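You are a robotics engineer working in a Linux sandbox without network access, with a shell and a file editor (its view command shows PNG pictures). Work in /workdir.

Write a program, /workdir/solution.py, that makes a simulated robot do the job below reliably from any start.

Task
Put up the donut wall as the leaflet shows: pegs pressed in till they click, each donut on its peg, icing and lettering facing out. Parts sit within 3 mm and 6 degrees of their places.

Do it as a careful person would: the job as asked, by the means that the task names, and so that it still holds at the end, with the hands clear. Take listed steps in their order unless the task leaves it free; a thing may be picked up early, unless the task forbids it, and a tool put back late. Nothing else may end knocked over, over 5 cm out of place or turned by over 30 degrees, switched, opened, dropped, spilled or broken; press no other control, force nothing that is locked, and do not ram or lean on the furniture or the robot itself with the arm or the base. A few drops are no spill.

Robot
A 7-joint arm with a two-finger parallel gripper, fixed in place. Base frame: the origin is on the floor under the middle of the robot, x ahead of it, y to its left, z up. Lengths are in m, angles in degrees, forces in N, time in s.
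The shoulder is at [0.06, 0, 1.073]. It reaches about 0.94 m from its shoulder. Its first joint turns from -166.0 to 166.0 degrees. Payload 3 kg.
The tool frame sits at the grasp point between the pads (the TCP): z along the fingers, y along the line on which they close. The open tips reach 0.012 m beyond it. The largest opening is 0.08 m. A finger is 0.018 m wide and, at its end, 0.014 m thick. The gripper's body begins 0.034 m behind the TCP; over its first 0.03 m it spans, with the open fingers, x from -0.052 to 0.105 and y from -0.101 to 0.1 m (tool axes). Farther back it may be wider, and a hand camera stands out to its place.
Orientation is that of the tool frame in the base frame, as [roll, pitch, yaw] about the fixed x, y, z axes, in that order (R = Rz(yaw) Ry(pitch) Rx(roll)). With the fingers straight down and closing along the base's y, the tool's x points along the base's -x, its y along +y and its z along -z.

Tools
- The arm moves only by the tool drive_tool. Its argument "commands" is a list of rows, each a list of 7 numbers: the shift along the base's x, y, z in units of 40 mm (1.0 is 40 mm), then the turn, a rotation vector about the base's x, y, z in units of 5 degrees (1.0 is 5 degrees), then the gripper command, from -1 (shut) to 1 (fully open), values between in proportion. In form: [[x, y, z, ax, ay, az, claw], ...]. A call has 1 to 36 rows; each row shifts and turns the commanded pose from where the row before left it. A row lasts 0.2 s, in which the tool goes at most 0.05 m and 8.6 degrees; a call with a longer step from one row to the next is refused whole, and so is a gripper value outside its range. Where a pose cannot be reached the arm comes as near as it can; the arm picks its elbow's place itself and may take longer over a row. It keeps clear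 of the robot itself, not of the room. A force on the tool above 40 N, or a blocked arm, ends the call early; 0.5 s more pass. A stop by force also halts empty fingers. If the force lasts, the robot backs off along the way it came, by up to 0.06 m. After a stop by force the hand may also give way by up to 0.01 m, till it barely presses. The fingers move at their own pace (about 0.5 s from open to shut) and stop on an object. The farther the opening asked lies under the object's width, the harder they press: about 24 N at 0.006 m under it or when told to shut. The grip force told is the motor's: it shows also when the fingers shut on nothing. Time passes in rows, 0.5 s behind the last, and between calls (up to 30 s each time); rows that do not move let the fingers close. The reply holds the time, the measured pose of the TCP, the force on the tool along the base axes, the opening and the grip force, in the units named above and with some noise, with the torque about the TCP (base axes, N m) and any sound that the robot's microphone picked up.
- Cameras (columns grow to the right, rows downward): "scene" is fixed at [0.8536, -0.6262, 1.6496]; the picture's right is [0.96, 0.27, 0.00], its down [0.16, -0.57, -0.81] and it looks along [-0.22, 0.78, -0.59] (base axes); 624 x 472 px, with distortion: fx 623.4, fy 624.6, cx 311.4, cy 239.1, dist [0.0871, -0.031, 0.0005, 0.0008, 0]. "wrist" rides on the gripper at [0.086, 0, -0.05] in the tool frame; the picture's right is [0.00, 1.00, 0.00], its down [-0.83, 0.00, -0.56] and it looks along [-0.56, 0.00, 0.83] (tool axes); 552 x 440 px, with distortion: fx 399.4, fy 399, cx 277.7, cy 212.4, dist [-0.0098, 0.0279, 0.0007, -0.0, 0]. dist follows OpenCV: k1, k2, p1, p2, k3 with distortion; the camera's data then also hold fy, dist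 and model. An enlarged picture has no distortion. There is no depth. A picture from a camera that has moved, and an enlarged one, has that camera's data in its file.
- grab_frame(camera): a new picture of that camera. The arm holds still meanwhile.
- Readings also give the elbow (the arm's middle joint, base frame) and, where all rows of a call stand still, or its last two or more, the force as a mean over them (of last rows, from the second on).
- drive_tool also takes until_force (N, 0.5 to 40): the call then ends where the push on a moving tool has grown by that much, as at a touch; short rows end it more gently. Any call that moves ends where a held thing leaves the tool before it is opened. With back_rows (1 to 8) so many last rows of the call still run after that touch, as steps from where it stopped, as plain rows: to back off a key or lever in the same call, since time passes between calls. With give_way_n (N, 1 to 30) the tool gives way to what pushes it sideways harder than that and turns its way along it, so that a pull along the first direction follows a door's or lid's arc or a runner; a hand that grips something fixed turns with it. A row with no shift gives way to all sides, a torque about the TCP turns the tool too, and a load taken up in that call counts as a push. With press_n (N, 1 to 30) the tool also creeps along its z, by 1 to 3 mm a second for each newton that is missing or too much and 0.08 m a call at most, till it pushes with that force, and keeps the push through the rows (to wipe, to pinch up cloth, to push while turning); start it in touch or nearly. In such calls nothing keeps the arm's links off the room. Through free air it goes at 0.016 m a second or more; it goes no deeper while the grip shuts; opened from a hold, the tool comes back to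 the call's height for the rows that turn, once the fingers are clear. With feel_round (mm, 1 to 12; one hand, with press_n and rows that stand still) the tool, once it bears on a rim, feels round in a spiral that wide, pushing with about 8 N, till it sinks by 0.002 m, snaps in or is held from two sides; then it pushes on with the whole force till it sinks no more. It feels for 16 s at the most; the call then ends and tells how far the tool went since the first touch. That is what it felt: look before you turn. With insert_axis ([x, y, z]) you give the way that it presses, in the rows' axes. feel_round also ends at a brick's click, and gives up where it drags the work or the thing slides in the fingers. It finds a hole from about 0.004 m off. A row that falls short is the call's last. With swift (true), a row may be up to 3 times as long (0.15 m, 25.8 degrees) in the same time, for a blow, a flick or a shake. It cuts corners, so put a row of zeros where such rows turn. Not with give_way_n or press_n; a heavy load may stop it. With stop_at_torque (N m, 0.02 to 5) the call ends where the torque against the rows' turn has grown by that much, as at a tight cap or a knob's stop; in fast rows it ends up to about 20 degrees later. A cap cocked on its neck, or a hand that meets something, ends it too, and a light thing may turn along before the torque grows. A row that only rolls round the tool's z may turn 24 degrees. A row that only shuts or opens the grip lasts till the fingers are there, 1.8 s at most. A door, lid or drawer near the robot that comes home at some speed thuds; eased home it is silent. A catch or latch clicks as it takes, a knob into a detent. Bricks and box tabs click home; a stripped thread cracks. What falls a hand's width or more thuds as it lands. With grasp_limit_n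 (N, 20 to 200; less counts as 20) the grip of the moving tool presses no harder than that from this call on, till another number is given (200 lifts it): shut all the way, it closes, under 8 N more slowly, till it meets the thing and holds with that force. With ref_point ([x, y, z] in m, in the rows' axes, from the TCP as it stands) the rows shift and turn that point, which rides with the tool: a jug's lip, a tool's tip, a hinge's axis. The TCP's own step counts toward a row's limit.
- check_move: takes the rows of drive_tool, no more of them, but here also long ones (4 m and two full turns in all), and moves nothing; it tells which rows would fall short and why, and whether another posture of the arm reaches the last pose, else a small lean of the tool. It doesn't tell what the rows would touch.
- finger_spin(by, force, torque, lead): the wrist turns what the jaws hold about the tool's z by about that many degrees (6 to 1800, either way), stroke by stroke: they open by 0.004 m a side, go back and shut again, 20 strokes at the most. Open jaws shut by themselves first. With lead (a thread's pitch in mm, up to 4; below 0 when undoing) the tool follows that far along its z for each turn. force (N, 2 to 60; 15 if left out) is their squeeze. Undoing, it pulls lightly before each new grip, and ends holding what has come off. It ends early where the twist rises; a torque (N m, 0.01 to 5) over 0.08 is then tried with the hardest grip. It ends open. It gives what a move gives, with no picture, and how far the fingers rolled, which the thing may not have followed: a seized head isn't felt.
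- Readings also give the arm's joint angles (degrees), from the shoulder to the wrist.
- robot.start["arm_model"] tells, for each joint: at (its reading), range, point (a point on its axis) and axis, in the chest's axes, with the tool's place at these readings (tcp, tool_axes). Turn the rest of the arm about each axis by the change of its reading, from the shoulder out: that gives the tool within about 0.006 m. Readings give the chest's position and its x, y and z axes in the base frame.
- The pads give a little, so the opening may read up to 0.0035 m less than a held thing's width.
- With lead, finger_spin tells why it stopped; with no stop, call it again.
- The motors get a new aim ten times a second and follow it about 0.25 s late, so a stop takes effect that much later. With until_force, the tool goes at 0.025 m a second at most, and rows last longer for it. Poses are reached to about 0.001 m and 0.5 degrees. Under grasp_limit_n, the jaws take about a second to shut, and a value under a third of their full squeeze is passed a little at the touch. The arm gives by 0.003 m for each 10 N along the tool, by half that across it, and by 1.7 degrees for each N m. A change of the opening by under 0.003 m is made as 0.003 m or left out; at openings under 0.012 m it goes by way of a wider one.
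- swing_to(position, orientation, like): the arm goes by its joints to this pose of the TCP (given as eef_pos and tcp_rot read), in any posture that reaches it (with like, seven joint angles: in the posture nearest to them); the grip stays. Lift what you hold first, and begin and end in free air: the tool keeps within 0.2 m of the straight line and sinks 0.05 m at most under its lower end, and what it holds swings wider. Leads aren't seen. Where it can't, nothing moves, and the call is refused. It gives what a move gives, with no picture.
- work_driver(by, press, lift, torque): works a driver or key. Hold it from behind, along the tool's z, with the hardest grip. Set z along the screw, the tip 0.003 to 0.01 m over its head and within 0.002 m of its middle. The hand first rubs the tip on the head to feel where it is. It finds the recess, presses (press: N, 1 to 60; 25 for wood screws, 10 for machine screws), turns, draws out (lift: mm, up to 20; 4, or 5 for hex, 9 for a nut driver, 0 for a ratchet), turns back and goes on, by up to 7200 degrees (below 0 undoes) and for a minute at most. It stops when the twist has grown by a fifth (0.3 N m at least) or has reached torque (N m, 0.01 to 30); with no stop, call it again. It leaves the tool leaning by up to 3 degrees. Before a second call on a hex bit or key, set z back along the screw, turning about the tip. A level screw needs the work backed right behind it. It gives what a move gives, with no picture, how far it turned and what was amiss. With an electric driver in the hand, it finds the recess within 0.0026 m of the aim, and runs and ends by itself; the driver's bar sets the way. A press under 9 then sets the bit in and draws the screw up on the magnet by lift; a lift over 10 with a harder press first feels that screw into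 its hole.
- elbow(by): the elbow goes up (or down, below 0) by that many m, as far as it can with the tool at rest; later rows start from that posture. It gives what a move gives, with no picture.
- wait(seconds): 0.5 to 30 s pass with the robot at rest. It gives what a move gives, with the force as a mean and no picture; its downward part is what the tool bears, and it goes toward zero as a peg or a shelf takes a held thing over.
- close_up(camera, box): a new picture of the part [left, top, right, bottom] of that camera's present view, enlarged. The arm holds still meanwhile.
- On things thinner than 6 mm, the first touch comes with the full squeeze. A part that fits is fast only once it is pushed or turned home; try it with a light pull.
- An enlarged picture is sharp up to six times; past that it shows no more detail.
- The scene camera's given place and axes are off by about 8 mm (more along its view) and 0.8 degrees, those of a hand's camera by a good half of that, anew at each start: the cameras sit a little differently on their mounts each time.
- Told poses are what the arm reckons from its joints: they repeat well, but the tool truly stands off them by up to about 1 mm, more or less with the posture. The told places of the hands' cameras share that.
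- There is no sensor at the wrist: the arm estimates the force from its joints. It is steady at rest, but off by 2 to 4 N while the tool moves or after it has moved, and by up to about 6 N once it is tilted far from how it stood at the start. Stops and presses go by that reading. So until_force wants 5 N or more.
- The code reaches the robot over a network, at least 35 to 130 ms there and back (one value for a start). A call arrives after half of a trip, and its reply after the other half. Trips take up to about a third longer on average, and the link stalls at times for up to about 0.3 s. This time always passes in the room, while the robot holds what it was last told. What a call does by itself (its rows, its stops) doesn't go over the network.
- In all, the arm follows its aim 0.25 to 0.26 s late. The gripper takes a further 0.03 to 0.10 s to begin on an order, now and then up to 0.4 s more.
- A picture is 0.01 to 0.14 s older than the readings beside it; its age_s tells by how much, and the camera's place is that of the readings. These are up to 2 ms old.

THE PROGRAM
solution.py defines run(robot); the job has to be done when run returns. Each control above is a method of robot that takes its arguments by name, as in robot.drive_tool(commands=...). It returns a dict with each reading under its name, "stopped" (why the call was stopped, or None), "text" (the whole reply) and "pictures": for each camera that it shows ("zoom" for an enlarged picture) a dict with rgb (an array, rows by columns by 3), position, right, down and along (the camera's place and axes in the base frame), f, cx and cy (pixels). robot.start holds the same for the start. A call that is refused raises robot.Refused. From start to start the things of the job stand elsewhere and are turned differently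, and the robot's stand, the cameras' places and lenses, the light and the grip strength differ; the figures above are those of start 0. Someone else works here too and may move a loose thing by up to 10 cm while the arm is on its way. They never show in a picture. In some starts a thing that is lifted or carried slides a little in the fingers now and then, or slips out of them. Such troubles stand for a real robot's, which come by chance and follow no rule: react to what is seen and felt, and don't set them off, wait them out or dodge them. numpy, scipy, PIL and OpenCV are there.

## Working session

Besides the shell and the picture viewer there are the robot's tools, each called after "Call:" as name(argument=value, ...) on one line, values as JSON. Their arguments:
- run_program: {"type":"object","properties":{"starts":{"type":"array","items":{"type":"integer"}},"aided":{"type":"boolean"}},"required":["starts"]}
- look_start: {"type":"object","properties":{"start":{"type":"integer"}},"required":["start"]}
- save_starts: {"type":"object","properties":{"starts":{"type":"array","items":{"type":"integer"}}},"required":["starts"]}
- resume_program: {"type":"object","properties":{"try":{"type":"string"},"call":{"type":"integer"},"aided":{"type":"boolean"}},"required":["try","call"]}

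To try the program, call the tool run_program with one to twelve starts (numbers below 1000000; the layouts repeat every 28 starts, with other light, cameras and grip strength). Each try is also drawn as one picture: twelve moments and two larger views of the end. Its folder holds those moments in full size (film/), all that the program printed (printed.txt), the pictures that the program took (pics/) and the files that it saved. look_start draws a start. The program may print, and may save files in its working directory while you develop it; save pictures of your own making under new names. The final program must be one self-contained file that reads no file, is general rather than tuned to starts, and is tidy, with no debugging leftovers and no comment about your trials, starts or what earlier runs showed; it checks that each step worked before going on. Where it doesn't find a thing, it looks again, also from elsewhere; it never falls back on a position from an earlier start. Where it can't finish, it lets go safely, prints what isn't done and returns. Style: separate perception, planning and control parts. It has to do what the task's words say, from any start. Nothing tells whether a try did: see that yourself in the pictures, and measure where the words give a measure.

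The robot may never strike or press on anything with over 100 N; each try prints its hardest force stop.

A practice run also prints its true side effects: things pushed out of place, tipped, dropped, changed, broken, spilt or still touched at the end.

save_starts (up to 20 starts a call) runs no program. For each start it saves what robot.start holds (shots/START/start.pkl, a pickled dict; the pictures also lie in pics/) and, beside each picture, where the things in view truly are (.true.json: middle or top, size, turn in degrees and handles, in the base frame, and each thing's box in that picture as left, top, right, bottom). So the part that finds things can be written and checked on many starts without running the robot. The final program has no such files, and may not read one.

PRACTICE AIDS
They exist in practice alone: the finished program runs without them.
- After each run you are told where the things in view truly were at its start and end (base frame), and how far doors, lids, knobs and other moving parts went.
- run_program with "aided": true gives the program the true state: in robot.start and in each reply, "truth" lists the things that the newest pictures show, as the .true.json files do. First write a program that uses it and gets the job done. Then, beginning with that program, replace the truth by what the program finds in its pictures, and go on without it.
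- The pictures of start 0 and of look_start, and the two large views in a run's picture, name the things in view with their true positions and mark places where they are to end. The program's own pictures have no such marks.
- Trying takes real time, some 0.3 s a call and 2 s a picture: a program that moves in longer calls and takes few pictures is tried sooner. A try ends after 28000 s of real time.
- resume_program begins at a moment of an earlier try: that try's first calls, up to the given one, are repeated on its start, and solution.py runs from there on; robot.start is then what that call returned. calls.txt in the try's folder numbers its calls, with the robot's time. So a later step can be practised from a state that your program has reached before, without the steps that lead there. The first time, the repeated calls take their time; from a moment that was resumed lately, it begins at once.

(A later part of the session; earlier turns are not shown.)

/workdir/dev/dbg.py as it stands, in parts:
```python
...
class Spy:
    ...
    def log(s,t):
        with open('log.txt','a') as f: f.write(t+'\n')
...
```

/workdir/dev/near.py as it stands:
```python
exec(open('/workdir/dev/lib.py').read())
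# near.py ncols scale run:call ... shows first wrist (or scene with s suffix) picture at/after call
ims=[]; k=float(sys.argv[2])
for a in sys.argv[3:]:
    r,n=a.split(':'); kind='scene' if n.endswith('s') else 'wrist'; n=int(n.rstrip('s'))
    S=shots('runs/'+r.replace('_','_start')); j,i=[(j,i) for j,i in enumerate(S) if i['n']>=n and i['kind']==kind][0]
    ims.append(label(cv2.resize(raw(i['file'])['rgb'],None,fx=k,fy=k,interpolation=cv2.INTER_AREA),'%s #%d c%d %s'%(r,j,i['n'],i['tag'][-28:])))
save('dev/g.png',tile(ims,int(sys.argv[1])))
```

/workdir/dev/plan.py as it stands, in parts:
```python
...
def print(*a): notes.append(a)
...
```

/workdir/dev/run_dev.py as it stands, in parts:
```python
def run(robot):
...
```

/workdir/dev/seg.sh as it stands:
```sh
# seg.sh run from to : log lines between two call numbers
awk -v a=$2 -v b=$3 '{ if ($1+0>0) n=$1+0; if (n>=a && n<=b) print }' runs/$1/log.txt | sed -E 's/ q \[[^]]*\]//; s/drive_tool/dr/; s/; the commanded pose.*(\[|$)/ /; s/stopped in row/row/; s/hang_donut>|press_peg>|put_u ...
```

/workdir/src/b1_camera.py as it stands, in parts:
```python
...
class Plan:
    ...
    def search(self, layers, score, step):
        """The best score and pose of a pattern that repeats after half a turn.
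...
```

View /workdir/dev/g.png

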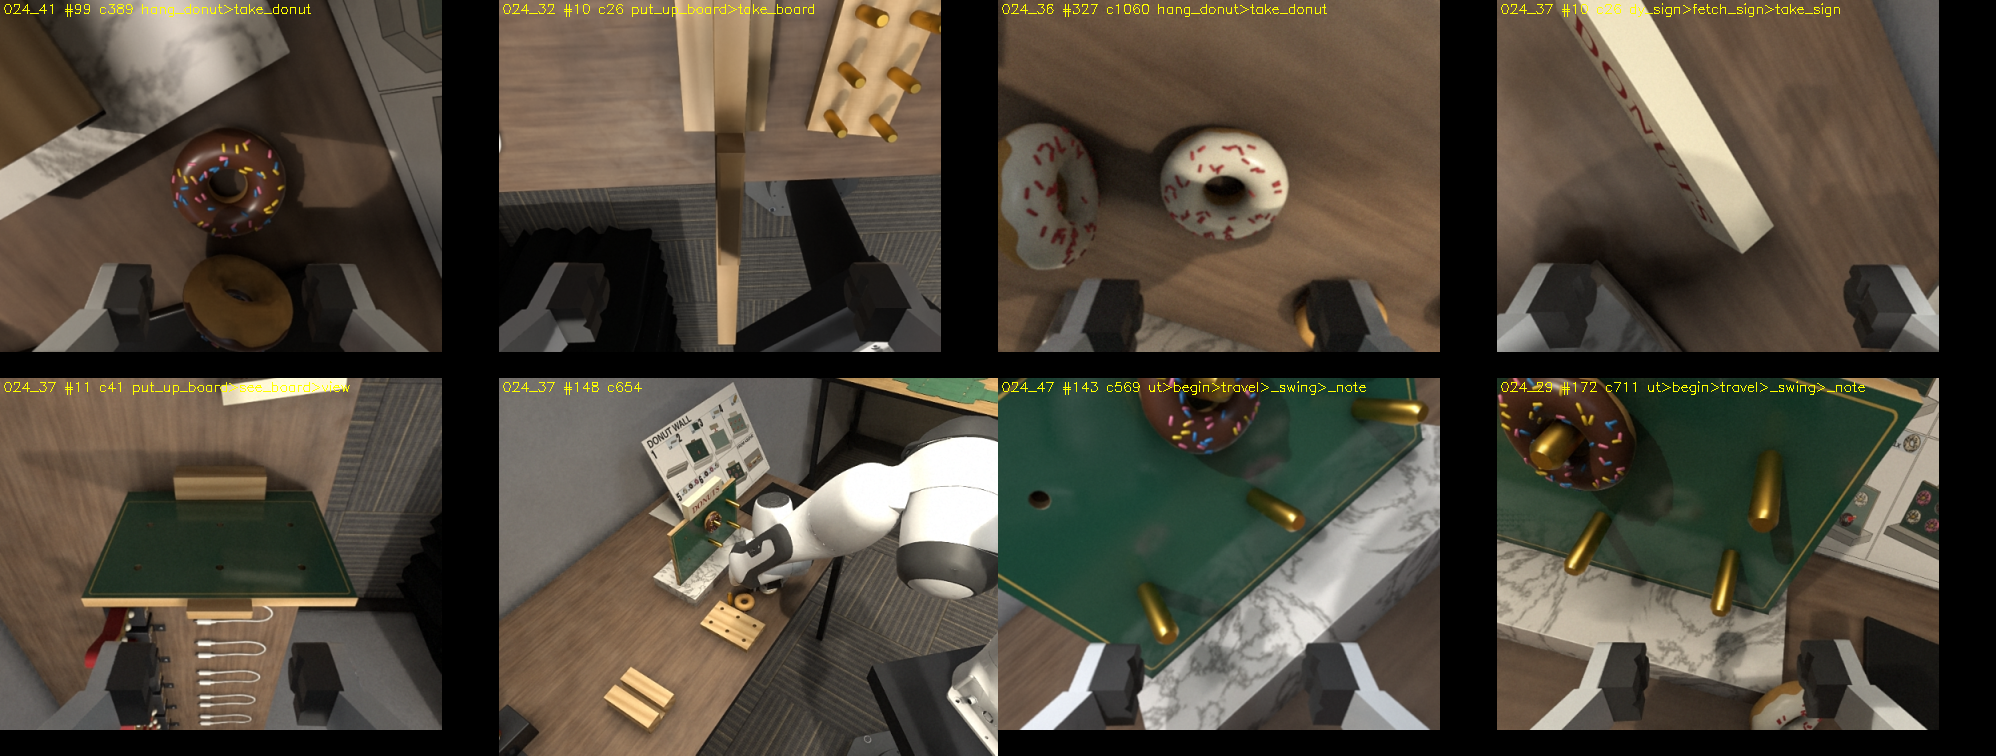

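```bash
cd /workdir && sh dev/seg.sh 024_start37 92 135 130 | grep -v "swing_to\|PIC" | head -40; grep -h "in hand" runs/024_start*/log.txt | awk '{printf "%s ", $4}'; echo; python dev/near.py 4 0.8 024_37:648 024_37:650 024_37:652 024_37:661 024_41:448 024_41:485 024_41:513 024_53:251; cp dev/g.png dev/g2.png
```

```text
92 dr {'until_force': 14} t 148 p [0.5484, 0.5224, 0.9698] F [2.6, -0.8, -5.3] op 0.0118 g 25.1  
93 dr {'until_force': 14} t 150 p [0.5543, 0.5282, 0.9689] F [1.0, -0.7, -5.5] op 0.0118 g 25.2  
94 dr {'until_force': 14} t 152 p [0.559, 0.5323, 0.9674] F [1.4, -0.5, -5.8] op 0.0118 g 24.8  
95 dr {'until_force': 14} t 153 p [0.5586, 0.5325, 0.9628] F [1.8, -0.8, -5.3] op 0.0118 g 24.9  
96 dr {'until_force': 14} t 156 p [0.5709, 0.52, 0.9631] F [-1.3, 1.5, -4.4] op 0.0118 g 24.6  
97 dr {'until_force': 14} t 158 p [0.5589, 0.5318, 0.9514] F [1.4, -0.6, -3.6] op 0.0118 g 25.1  
98 dr {'until_force': 14} t 159 p [0.5572, 0.5336, 0.9459] F [3.6, -3.0, -3.1] op 0.0118 g 25.5  
99 dr {'until_force': 8} t 161 p [0.5553, 0.5348, 0.9324] F [-0.5, 0.0, -0.3] op 0.0118 g 24.9  
100 dr  t 163 p [0.5549, 0.5349, 0.9828] F [2.5, -0.8, -7.5] op 0.0118 g 25.2  
## board: the board did not go into the slot
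103 dr  t 168 p [0.1808, 0.7325, 0.9682] F [2.8, 0.5, -5.3] op 0.0118 g 25.7  
104 dr {'until_force': 6} t 170 p [0.1808, 0.7321, 0.9364] F [2.2, -0.6, -3.4] op 0.0118 g 25.2  
105 dr {'grasp_limit_n': 200} t 171 p [0.1808, 0.7322, 0.9367] F [2.8, -1.7, -0.2] op 0.0340 g 0.0  
106 dr  t 172 p [0.181, 0.7325, 0.9955] F [1.4, -0.2, -1.2] op 0.0340 g 0.0  
## board seen [-125.3  404.4    0. ] [ 0.   0.  91.5]
111 dr  t 180 p [0.1821, 0.7318, 0.9675] F [1.4, -0.8, -0.4] op 0.0500 g 0.0  
112 dr {'until_force': 8} t 182 p [0.1819, 0.7313, 0.9377] F [2.5, -0.5, 0.1] op 0.0500 g 0.1  
113 dr  t 183 p [0.1818, 0.7313, 0.9379] F [2.4, -0.4, 0.0] op 0.0500 g 0.0  
114 dr {'grasp_limit_n': 200} t 184 p [0.1821, 0.7315, 0.9381] F [1.2, -0.2, 1.3] op 0.0118 g 25.0  
115 dr  t 186 p [0.1817, 0.7313, 0.9877] F [0.7, -1.5, -6.8] op 0.0118 g 24.9  
119 dr  t 192 p [0.5442, 0.5261, 0.9864] F [0.4, -0.2, -3.7] op 0.0118 g 25.6  
120 dr {'until_force': 14} t 194 p [0.5441, 0.5254, 0.9721] F [3.1, -2.6, 0.1] op 0.0118 g 25.6  
121 dr {'until_force': 14} t 196 p [0.5494, 0.5316, 0.9688] F [-0.6, -3.5, -4.9] op 0.0118 g 25.2  
122 dr {'until_force': 14} t 198 p [0.5538, 0.536, 0.9679] F [1.1, -3.1, -4.9] op 0.0118 g 25.5  
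123 dr {'until_force': 14} t 199 p [0.5539, 0.5361, 0.9636] F [1.5, -1.4, -3.9] op 0.0118 g 24.9  
124 dr {'until_force': 14} t 201 p [0.5415, 0.5481, 0.9638] F [4.0, -3.4, -3.3] op 0.0118 g 25.5  
125 dr {'until_force': 14} t 204 p [0.5532, 0.5364, 0.9515] F [0.6, -1.9, -4.8] op 0.0118 g 24.6  
126 dr {'until_force': 14} t 205 p [0.5552, 0.5338, 0.9457] F [0.0, 0.9, -4.7] op 0.0118 g 25.4  
127 dr {'until_force': 8} t 207 p [0.5558, 0.5339, 0.9384] F [0.9, -0.6, -2.4] op 0.0118 g 25.5 row 6: the force on the tool chang
## board miss [-0.4  0.1  0.3]
128 dr {'grasp_limit_n': 200} t 208 p [0.5559, 0.5339, 0.9385] F [0.9, -0.2, -0.4] op 0.0500 g 0.1  
129 dr  t 210 p [0.5553, 0.5343, 0.9984] F [3.0, -0.3, -2.3] op 0.0500 g 0.0  
## board seen [ 0.8 -1.  -1.9] [-0.   0.1 -0. ]
-0.62 0.55 -0.22 0.32 0.33 -0.1 -0.25 0.62 -0.87 -0.8 -0.85 -0.83 0.63 0.38 -0.63 -0.36 -0.87 -0.64 0.47 -0.55 -0.7 0.4 -0.44 -0.65 0.35 0.43 0.49 0.5 -0.78 -0.81 0.16 -0.38 -0.78 0.17 0.6 -0.66 0.47 -0.83 -0.88 0.35 0.06 0.65 -0.05 -0.11 0.59 0.4 0.4 0.69 0.69 0.12 -0.78 0.45 0.58 0.37 0.37 -0.55 0.5 -0.28 0.41 -0.12 -0.05 -0.6 -0.65 0.35 
```

View /workdir/dev/g2.png

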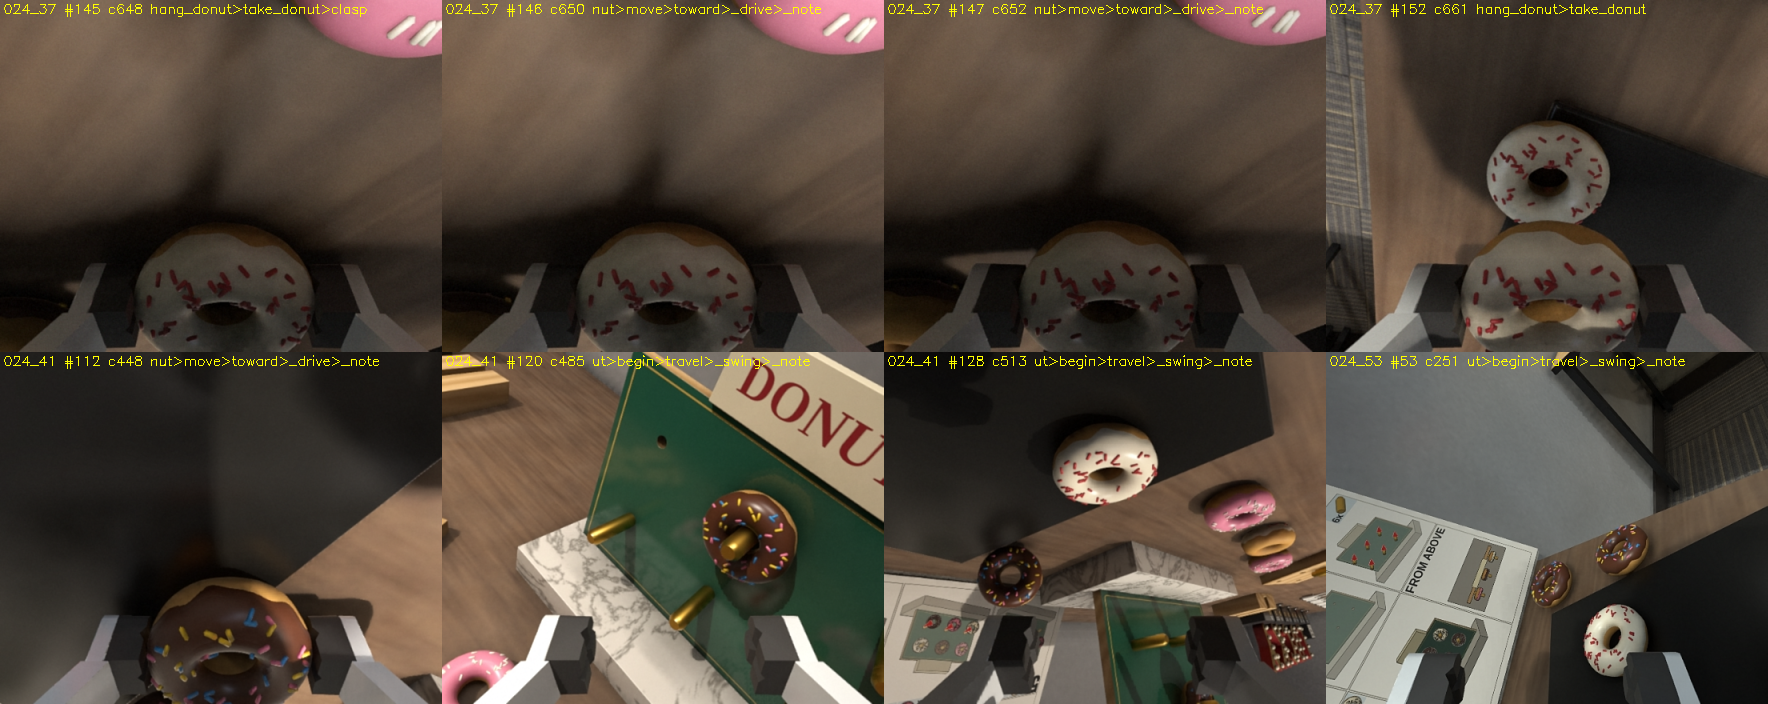

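```bash
cd /workdir && cat src/b4_wall.py | sed -n 1,90p; grep -h "board miss" runs/02[0-4]_start*/log.txt | awk '{printf "%s ", $NF}'; echo; sh dev/seg.sh 024_start35 680 698 150
```

```text
# ------------------------------------------------------------------------------------------------
# Perception: the wall as it goes up
# ------------------------------------------------------------------------------------------------
def wall_outline(eye, empty_holes, bare_pegs):
    """The edges of the board in its slot, of its empty holes, and of its pegs near their shoulders."""
    x, y = -BOARD[0] / 2, BOARD[1] / 2
    parts = [board_outline(eye), edge((x - 0.0004, -y, SLOT[2]), (x - 0.0004, y, SLOT[2]), Z, unit(0.15 * GREEN - LIGHT), 0.004)]
    out = np.array([(0, *bearing(angle)[:2]) for angle in np.arange(0, 360, 22.5)])
    parts += [curve((x, *HOLES[index]) + HOLE_RADIUS * out, np.cross(X, out), -out, WARM) for index in empty_holes]
    for index in bare_pegs:
        samples = part_outline(peg_outline, on_wall(np.eye(4), index), eye)
        parts.append(samples[samples[:, 0, 0] > x - 0.012])
    return np.concatenate(parts)


def fit_wall(picture, guess, empty_holes, bare_pegs, enough=0.5):
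    """The seated board's pose as this picture has it, or None."""
    board, support, _ = fit([picture], lambda eye: wall_outline(eye, empty_holes, bare_pegs), guess,
                            [0.0015, 0.0015, 0.0015, 0.25, 1.5, 0.3], 0.007)
    return board if support > enough else None


def aligned(picture, seen, board):
    """The picture with its camera moved so that the board, seen at one pose, is at the other."""
    other = copy.copy(picture)
    other.told = board @ inverse(seen) @ picture.told
    return other


def fit_hung_sign(pictures, home):
    """The sign on its tab with the lettering out, or None."""
    sign, support, _ = fit(pictures, lambda eye: box_outline(SIGN, eye, None), home, [0.001, 0.004, 0.008, 4, 1, 1], 0.008, 1.0)
    facings = [lettering(picture, sign) for picture in pictures]
    return sign if support > 0.72 and any(facing is not None and facing[:, 0] @ sign[:, 0] > 0 for facing in facings) else None


def fit_hung_donut(pictures, board, index):
    """The donut on this peg, or None. Its icing makes it seem a millimetre further out than it is."""
    others = [box for other in range(len(HOLES)) if other != index
              for box in donut_boxes(donut_place(board, other))]
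    tip = Box.between(on_wall(board, index), (-PEG_RADIUS, -PEG_RADIUS, 0.024), (PEG_RADIUS, PEG_RADIUS, PEG_BODY))
    donut, support, _ = fit([picture.behind(others + [tip], 0.001) for picture in pictures],
                            lambda eye: donut_outline(eye, ICINGS[index]), donut_place(board, index),
                            [0.001, 0.001, 0.006, 6, 3, 0], 0.009, swell=1.0)
    return donut @ shift(0, 0, -0.001) if support > 0.45 else None


# ------------------------------------------------------------------------------------------------
# Perception: the donut in the hand
# ------------------------------------------------------------------------------------------------
def sprinkles(picture):
    hues = np.dstack(tones(cv2.GaussianBlur(picture.rgb, (0, 0), 1.5))[1:])
    return hues - cv2.GaussianBlur(hues, (0, 0), 7)


def slid(first, second, hold):
    """How the donut has moved in the fingers between two pictures, in its own frame; None if it is gone.

    Its sprinkles are matched; it can shift between the pads, and turn about the line that joins them.
    """
    out = np.tile([bearing(angle) for angle in range(0, 360, 3)], (4, 1))
    radius, height = np.repeat([[0.024, 0.0235, 0.018, 0.013], [0, 0.005, 0.0095, 0.007]], 120, 1)[:, :, None]
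    spots, normals = radius * out + height * Z, unit((radius - 0.018) * out + height * Z)

    def in_room(picture, step):
        squashed = spots * (1, picture.opening / (2 * DONUT_RADIUS), 1)
        return carry(picture.tool @ inverse(hold) @ nudge([step[0], 0, step[1], 0, step[2], 0]), squashed)

    facing = (normals * unit(carry(hold, place(CAMERA)) - spots)).sum(1) > 0.35
    spots = spots[facing & first.shows(in_room(first, np.zeros(3)), rim=8)]
    wanted, pattern = unit(first.sample(first.project(in_room(first, np.zeros(3))), sprinkles(first)).ravel()), sprinkles(second)

    def likeness(step):
        found = second.sample(second.project(in_room(second, step)), pattern).ravel()
        return unit(found) @ wanted - 0.001 * np.sum((step / (0.002, 0.002, 4)) ** 2)

    best = np.zeros(3)
    for size, count in ((1, 6), (0.4, 2), (0.15, 2)):
        best = max(best + size * grid(*[np.arange(-count, count + 1)] * 3) * (0.0012, 0.0012, 4), key=likeness)
    print("slid", (best * (1000, 1000, 1)).round(1), round(likeness(best), 2))  # DEV
    return nudge([best[0], 0, best[1], 0, best[2], 0]) if likeness(best) > 0.45 else None
] 0.2] 1.7] 1.8] 1.3] 0.3] 0.4] 28.8] 46.7] 44.2] 29.7] ] 17.3] 16.7] 1.3] 0.4] 2.6] 0.1] 0.3] 0.3] ] 0.9] 0.2] 0.3] 0.9] 6.6] 2.8] ] 0.3] 0.3] 0.2] 0.2] 
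680 PIC #188 take_donut
## lies there 0.81 0.0026 0.56
681 dr  t 986 p [0.7907, 0.356, 0.7872] F [-2.1, -3.1, -1.3] op 0.0702 g 0.0  
682 dr {'until_force': 8} t 988 p [0.7921, 0.3693, 0.7598] F [-0.4, -3.6, -0.8] op 0.0702 g 0.0  
683 dr  t 989 p [0.7921, 0.3694, 0.7598] F [-0.3, -3.5, -0.7] op 0.0702 g 0.0  
684 dr {'grasp_limit_n': 20} t 991 p [0.792, 0.3694, 0.7599] F [-2.2, -2.8, -0.8] op 0.0571 g 0.0  
685 dr {'grasp_limit_n': 20} t 992 p [0.7921, 0.3699, 0.7606] F [-1.0, -2.8, -0.9] op 0.0499 g 0.0 row 1: the held thing left the tool 
686 wait {'seconds': 0.5} t 993 p [0.7921, 0.3701, 0.7607] F [-1.5, -2.5, -0.9] op 0.0502 g 1.0  
687 wait {'seconds': 0.5} t 994 p [0.7922, 0.3701, 0.7607] F [-1.3, -2.3, -0.7] op 0.0502 g 0.6  
688 wait {'seconds': 0.5} t 995 p [0.7922, 0.3701, 0.7607] F [-1.5, -2.4, -0.9] op 0.0502 g 0.5  
689 wait {'seconds': 0.5} t 996 p [0.7922, 0.3701, 0.7607] F [-1.3, -2.4, -0.8] op 0.0502 g 0.9  
## clasp 0.0502 [1.0, 0.6, 0.5, 0.9]
690 dr {'grasp_limit_n': 20} t 997 p [0.7922, 0.3701, 0.7607] F [-1.0, -2.7, -0.9] op 0.0583 g 0.0  
691 dr {'grasp_limit_n': 20} t 998 p [0.7921, 0.3701, 0.7607] F [-1.0, -2.9, -1.0] op 0.0420 g 11.1 row 1: the held thing left the tool 
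692 wait {'seconds': 0.5} t 999 p [0.7921, 0.3701, 0.7607] F [-1.0, -2.9, -0.9] op 0.0493 g 0.8  
693 wait {'seconds': 0.5} t 1000 p [0.7921, 0.3701, 0.7607] F [-1.1, -2.8, -1.0] op 0.0493 g 1.0  
694 wait {'seconds': 0.5} t 1001 p [0.7921, 0.3701, 0.7607] F [-0.9, -2.8, -1.0] op 0.0493 g 0.4  
695 wait {'seconds': 0.5} t 1002 p [0.7921, 0.3701, 0.7607] F [-1.1, -2.9, -1.0] op 0.0493 g 0.7  
## clasp 0.0493 [0.8, 1.0, 0.4, 0.7]
696 PIC #189 take_donut>clasp
697 dr  t 1004 p [0.7922, 0.3699, 0.8207] F [-1.4, -1.5, -1.4] op 0.0493 g 0.6  
698 swing_to  t 1006 p [0.8024, 0.3196, 0.8341] F [-1.4, -0.5, -1.4] op 0.0493 g 0.4  
## INJECT [-0.052 -0.3    0.111] 0
```

```bash
cd /workdir && cat src/b2_things.py | sed -n 95,180p; python - <<'E'
import re,glob,collections
# squeeze readings while a donut is held
vals=[]; lows=[]
for f in sorted(glob.glob('/workdir/runs/02[1-4]_start*/log.txt')):
    held=False; run=[]
    for l in open(f):
        if l.startswith('## clasp'): held=True; run=[]; continue
        m=re.search(r'^\d+ (\w+).* op (\S+) g (\S+)',l)
        if held and (l.startswith('##') and re.search('INJECT|slipped|left the f|missed|not stay',l)): held=False
        if held and m:
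            if float(m.group(2))>0.056:
                held=False; vals+=run
                if run and min(run)<0.6: lows.append((f[14:26],run))
            else: run.append(float(m.group(3)))
import numpy as np
v=np.array(vals); print(len(v),np.percentile(v,[0.5,1,2,5,10,25,50,75,95,99,100]))
for l in lows[:30]: print(l)
E
```

```text
    """The rim of the green face, as far as it stands out of a slot."""
    x, y, top = -BOARD[0] / 2, BOARD[1] / 2, BOARD[2]
    return np.concatenate([edge((x, -y, top), (x, y, top), -Z, unit(0.15 * GREEN - LIGHT), 0.004)]
                          + [edge((x, side * y, 0.03), (x, side * y, top), -side * Y, unit(0.4 * GREEN - LIGHT), 0.004)
                             for side in (-1, 1)])


def fit_board(picture, guess):
    """The board that stands in the slot near the guess, however deep and askew, or None."""
    board, support, _ = fit([picture], board_outline, guess, [0.0004, 0.012, 0.012, 4, 1.5, 0.2], 0.025)
    return board if support > 0.6 else None


def find_board(picture):
    """The board that stands upright with its green face toward the camera, or None."""
    centre = ground(picture, TABLE_Z + 0.11)
    plans = [Plan(picture, shift(0, 0, rise) @ centre, 0.45, 0.003) for rise in (-0.045, 0.05)]
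    strip = np.all([is_green(plan.warm, plan.gold) & plan.shown for plan in plans], 0)
    labels, count = ndimage.label(ndimage.binary_closing(strip, iterations=2))
    if not count:
        return None
    points = plans[0].points[labels == 1 + np.argmax(np.bincount(labels.ravel())[1:])]
    if len(points) < 100:
        return None
    across, along = np.linalg.eigh(np.cov(points[:, :2].T))[1].T
    across = across * np.sign(across @ (points.mean(0) - picture.eye)[:2])
    spread = np.percentile((points - points.mean(0))[:, :2] @ along, [1, 99])
    fits = [fit([picture], board_outline, standing(*(points.mean(0)[:2] + along * middle), heading(across), TABLE_Z + 0.008),
                [0.02, 0.02, 0, 0, 0, 8], 0.025)[:2] for middle in spread + [BOARD[1] / 2, -BOARD[1] / 2]]
    frame, support = max(fits, key=lambda result: result[1])
    return frame if support > 0.6 else None


def sign_outline(eye):
    return box_outline(SIGN, eye, CREAM)


def fit_sign(picture, guess, slack=FLAT, reach=0.012):
    sign, support, _ = fit([picture], sign_outline, guess, slack, reach)
    return sign if support > 0.55 else None


def find_sign(picture):
    """The sign that stands on the table, whichever way it faces, or None."""
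    centre = ground(picture, TABLE_Z)
    cell = 0.002 if picture.scale(place(centre)) > 1200 else 0.003
    plans = [Plan(picture, shift(0, 0, z) @ centre, 150 * cell, cell) for z in (0.036, 0.018)]
    cream = np.all([ndimage.binary_fill_holes(is_cream(plan)) & plan.shown for plan in plans], 0)

    def score(mean):
        inside = np.min([mean(0, (-0.008, 0.008), (y, y + 0.04)) for y in (-0.06, -0.02, 0.02)], 0)
        flanks = [mean(0, (side * 0.024, side * 0.036), (-0.06, 0.06)) for side in (-1, 1)]
        flanks += [mean(0, (-0.01, 0.01), (side * 0.07, side * 0.09)) for side in (-1, 1)]
        return inside - np.max(flanks, 0) + 0.2 * mean(0, (-0.014, 0.014), (-0.07, 0.07))

    strength, frame = plans[0].search([cream], score, 4.0)
    return fit_sign(picture, standing(*place(frame)[:2], heading(frame[:, 0]))) if strength > 0.4 else None


def lettering(picture, sign):
    """The sign's pose with its lettering toward -x, or None if the picture does not tell."""
    if carry(inverse(sign), picture.eye)[0] > 0:
        sign = sign @ turn(Z, 180)
    face = carry(sign, grid([-SIGN[0] / 2], np.linspace(-0.045, 0.045, 60), np.linspace(0.011, 0.031, 12)))
    _, warm, _ = picture.tones_at(face)
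    if len(warm) < 0.6 * len(face) or unit(face.mean(0) - picture.eye) @ sign[:3, 0] < 0.25:
        return None
    return sign if np.mean(warm > 28) > 0.08 else sign @ turn(Z, 180)


def slotted(picture, sign):
    """The sign's pose with its slot toward -z, or None if the picture does not tell."""
    over = shift(SIGN[2] * Z) @ turn(X, 180)
    if carry(inverse(sign), picture.eye)[2] > 0:
        sign = sign @ over
    slot, *ends = (picture.tones_at(carry(sign, grid([-0.002, 0, 0.002], y + np.linspace(-0.01, 0.01, 8), [0])))[0]
                   for y in (0, -0.046, 0.046))
    if min(len(slot), len(np.concatenate(ends))) < 20 or unit(place(sign) - picture.eye) @ sign[:3, 2] < 0.25:
        return None
    print("slot", round(np.median(slot) / np.median(np.concatenate(ends)), 2))  # DEV
    return sign if np.median(slot) < 0.72 * np.median(np.concatenate(ends)) else sign @ over
892 [0.2   0.5   0.682 0.9   1.1   1.5   1.9   2.7   3.9   5.    6.8  ]
('021_start44/', [0.1, 2.1, 2.6, 3.0, 2.7, 3.3, 2.3])
('023_start29/', [1.0, 0.2])
('023_start36/', [0.1, 1.0, 0.3, 1.1, 0.8, 0.9, 1.6, 1.9, 2.1, 2.3])
('023_start39/', [1.2, 1.0, 0.5, 1.4])
('023_start48/', [1.5, 1.1, 1.0, 1.0, 0.1, 1.5, 1.5, 0.8])
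('023_start48/', [0.2, 0.2, 0.9, 0.5, 0.0])
('024_start36/', [0.7, 0.7, 1.0, 0.6, 1.2, 0.5])
('024_start47/', [0.9, 1.0, 1.5, 1.6, 0.5, 1.2])
('024_start47/', [1.0, 0.5, 0.6])
```

```bash
cd /workdir && grep -h "grasp_limit_n': 20}" runs/0[12]*_start*/log.txt | grep -E " g ([5-9]|[1-9][0-9])\." | sed -E 's/ q \[[^]]*\]//' | cut -c1-190 | head -20; grep -h "grasp_limit_n': 20}" runs/02*_start*/log.txt | grep -c "left the tool"; grep -h "grasp_limit_n': 20}" runs/02*_start*/log.txt | grep "left the tool" | sed -E 's/.* op /op /; s/ q .*//' | sort | uniq -c | sort -k3 | head -30; ls runs | tr '\n' ' ' | cut -c1-1500; grep -il "dent\b\|dented" runs/*/printed.txt runs/*/*.txt 2>/dev/null | head
```

```text
97 drive_tool {'grasp_limit_n': 20} t 112 p [0.4854, 0.396, 0.7547] F [-0.3, 0.8, 0.6] op 0.0512 g 9.2  
31 drive_tool {'grasp_limit_n': 20} t 46 p [0.6533, -0.2761, 0.7604] F [-0.2, 2.0, 0.3] op 0.0511 g 5.4  
48 drive_tool {'grasp_limit_n': 20} t 63 p [0.6533, -0.2762, 0.7606] F [-1.1, 1.4, -1.2] op 0.0511 g 5.2  
64 drive_tool {'grasp_limit_n': 20} t 78 p [0.653, -0.2762, 0.761] F [0.3, 1.8, -1.1] op 0.0519 g 5.2  
281 drive_tool {'grasp_limit_n': 20} t 305 p [0.4513, 0.2995, 0.7541] F [1.3, -0.4, -0.6] op 0.0437 g 10.5 stopped in row 1: the held thing left the tool; the commanded pose is  
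90 drive_tool {'grasp_limit_n': 20} t 114 p [0.5277, 0.1493, 0.7609] F [1.5, 0.0, -1.1] op 0.0496 g 7.1  
95 drive_tool {'grasp_limit_n': 20} t 111 p [0.4524, 0.0135, 0.7595] F [-0.8, 1.5, -1.4] op 0.0496 g 6.4  
643 drive_tool {'grasp_limit_n': 20} t 870 p [0.5946, 0.2186, 0.8299] F [0.7, 2.7, -1.0] op 0.0495 g 7.3  
548 drive_tool {'grasp_limit_n': 20} t 796 p [0.707, 0.1904, 0.7639] F [0.4, -0.5, -0.6] op 0.0497 g 6.0  
691 drive_tool {'grasp_limit_n': 20} t 998 p [0.7921, 0.3701, 0.7607] F [-1.0, -2.9, -1.0] op 0.0420 g 11.1 stopped in row 1: the held thing left the tool; the commanded pose is  
822 drive_tool {'grasp_limit_n': 20} t 1177 p [0.5168, 0.4609, 0.7552] F [0.0, -1.9, -0.9] op 0.0476 g 5.7 stopped in row 1: the held thing left the tool; the commanded pose is  
422 drive_tool {'grasp_limit_n': 20} t 613 p [0.8725, 0.218, 0.7578] F [0.1, 0.0, 0.1] op 0.0496 g 6.9  
107
      1 op 0.0420 g 11.1
      1 op 0.0437 g 10.5
      1 op 0.0472 g 3.4
      1 op 0.0475 g 1.5
      1 op 0.0476 g 2.0
      2 op 0.0476 g 2.5
      1 op 0.0476 g 2.8
      1 op 0.0476 g 5.7
      1 op 0.0478 g 2.1
      1 op 0.0478 g 2.4
      1 op 0.0479 g 3.5
      1 op 0.0481 g 1.7
      1 op 0.0481 g 3.9
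      1 op 0.0482 g 3.2
      1 op 0.0483 g 2.4
      1 op 0.0484 g 1.7
      1 op 0.0484 g 2.4
      1 op 0.0484 g 2.9
      1 op 0.0485 g 2.0
      1 op 0.0485 g 2.1
      1 op 0.0485 g 2.5
      1 op 0.0486 g 2.0
      1 op 0.0487 g 2.0
      1 op 0.0487 g 2.1
      1 op 0.0489 g 1.5
      1 op 0.0489 g 1.7
      1 op 0.0490 g 1.3
      1 op 0.0490 g 1.5
      1 op 0.0490 g 1.8
      1 op 0.0490 g 1.9
002_start1 004_start16 005_start16 006_start16 007_start16 008_start16 009_start16 010_start16 011_start16 012_start16 013_start0 013_start1 013_start2 013_start3 013_start4 013_start5 013_start6 013_start7 013_start8 013_start9 014_start5 014_start8 015_start10 015_start11 015_start12 015_start13 015_start14 015_start15 015_start17 015_start18 015_start19 015_start20 015_start21 015_start22 016_start12 017_start12 018_start12 019_start28 019_start29 019_start30 019_start31 019_start32 019_start33 019_start34 019_start35 019_start36 019_start37 020_start33 021_start36 021_start37 021_start38 021_start39 021_start41 021_start42 021_start44 021_start47 021_start48 021_start53 022_start28 022_start29 022_start32 022_start33 022_start36 022_start37 022_start38 022_start44 023_start29 023_start32 023_start35 023_start36 023_start37 023_start39 023_start41 023_start47 023_start48 023_start53 024_start29 024_start32 024_start35 024_start36 024_start37 024_start41 024_start47 024_start53 
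```

```bash
cd /workdir && sh dev/seg.sh 024_start47 608 660 150 | grep -v "wait\|swing"; python dev/near.py 4 0.8 024_47:622 024_47:626 024_47:628 024_47:721 024_47:725 024_47:727 024_37:722 024_37:728;  cat runs/02[2-4]_start*/log.txt | grep -E "op 0\.0(6|7)" | sed -E 's/.* g ([0-9.]+) .*/\1/' | sort -n | uniq -c | tail
```

```text
## clasp 0.05 [1.2, 1.6, 1.2, 1.2]
610 PIC #157 lay_out_donut>take_donut>clasp
611 dr  t 901 p [0.3662, 0.4731, 0.7608] F [-0.4, 0.5, -1.8] op 0.0500 g 1.2 row 1: the held thing left the tool 
612 PIC #158 lay_out_donut>take_donut>move>toward>_drive>_note
## in hand 0.45
613 dr  t 903 p [0.3657, 0.4736, 0.8182] F [-1.7, -1.0, -2.8] op 0.0500 g 1.1  
618 dr  t 911 p [0.449, 0.2474, 0.821] F [-1.6, 3.8, -1.0] op 0.0500 g 0.9  
619 dr {'until_force': 6} t 913 p [0.449, 0.2478, 0.794] F [-0.7, 2.7, -0.5] op 0.0500 g 1.2  
620 dr {'grasp_limit_n': 200} t 914 p [0.4491, 0.2478, 0.7941] F [-0.7, 2.7, -0.3] op 0.0720 g 0.0  
621 dr  t 916 p [0.4789, 0.1956, 0.7965] F [-1.4, 5.0, -1.1] op 0.0720 g 0.2  
624 PIC #159 lay_out_donut>close_views>view
## hang_donut: the donut had to be laid out first
626 PIC #160 find_a_donut>flat_donut>measure_donut>close_views>view
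628 PIC #161 find_a_donut>flat_donut>measure_donut>close_views>view
## measured white [0.4591 0.2317 0.7514] 0.0 2 0.83
631 PIC #162 lay_out_donut>see_table>survey>view
## lay out 1.0 [ 0.     0.    -1.     0.002] [0.    0.    1.    0.016]
633 PIC #163 lay_out_donut>take_donut
## lies there 0.89 0.0002 0.6
634 dr  t 954 p [0.4591, 0.2312, 0.7828] F [0.3, 0.2, -0.1] op 0.0691 g 0.0  
635 dr {'until_force': 8} t 956 p [0.4591, 0.2315, 0.7527] F [-0.3, -0.1, -0.3] op 0.0691 g 0.1  
636 dr  t 956 p [0.4591, 0.2315, 0.7529] F [-0.3, -0.1, -0.1] op 0.0691 g 0.0  
637 dr {'grasp_limit_n': 20} t 958 p [0.4591, 0.2315, 0.7529] F [-0.3, -0.1, -0.1] op 0.0576 g 0.1  
638 dr {'grasp_limit_n': 20} t 959 p [0.4592, 0.2316, 0.753] F [-0.2, -0.1, 0.5] op 0.0497 g 2.0 row 1: the held thing left the tool 
## clasp 0.0497 [2.2, 2.8, 2.7, 2.8]
643 PIC #164 lay_out_donut>take_donut>clasp
644 dr  t 965 p [0.459, 0.2309, 0.8134] F [0.3, -0.2, -1.2] op 0.0497 g 2.6  
647 dr  t 969 p [0.2743, 0.4233, 0.7823] F [0.5, 1.7, -0.7] op 0.0497 g 3.4  
648 dr {'until_force': 6} t 971 p [0.2743, 0.4237, 0.7563] F [-0.6, 1.2, 0.4] op 0.0497 g 3.2  
649 dr {'grasp_limit_n': 200} t 972 p [0.2743, 0.4237, 0.7563] F [-0.5, 1.3, 0.6] op 0.0716 g 0.1  
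650 dr  t 973 p [0.2744, 0.4234, 0.8159] F [1.4, 1.4, -0.5] op 0.0716 g 0.1  
652 PIC #165 lay_out_donut>close_views>view
## hang_donut: the donut had to be laid out first
654 PIC #166 find_a_donut>flat_donut>measure_donut>close_views>view
656 PIC #167 find_a_donut>flat_donut>measure_donut>close_views>view
## measured white [0.2741 0.4225 0.7516] 1.0 2 0.88
658 PIC #168 take_donut
## lies there 0.91 0.0004 0.68
659 dr  t 989 p [0.2738, 0.4219, 0.7853] F [0.2, 0.5, -1.6] op 0.0688 g 0.1  
660 dr {'until_force': 8} t 991 p [0.2741, 0.4227, 0.7549] F [1.6, 1.3, -0.1] op 0.0688 g 0.1  
   1394 0.0
   1388 0.1
    177 0.2
      7 0.3
      1 0.4
      1 0.5
      1 0.7
      1 1.0
```

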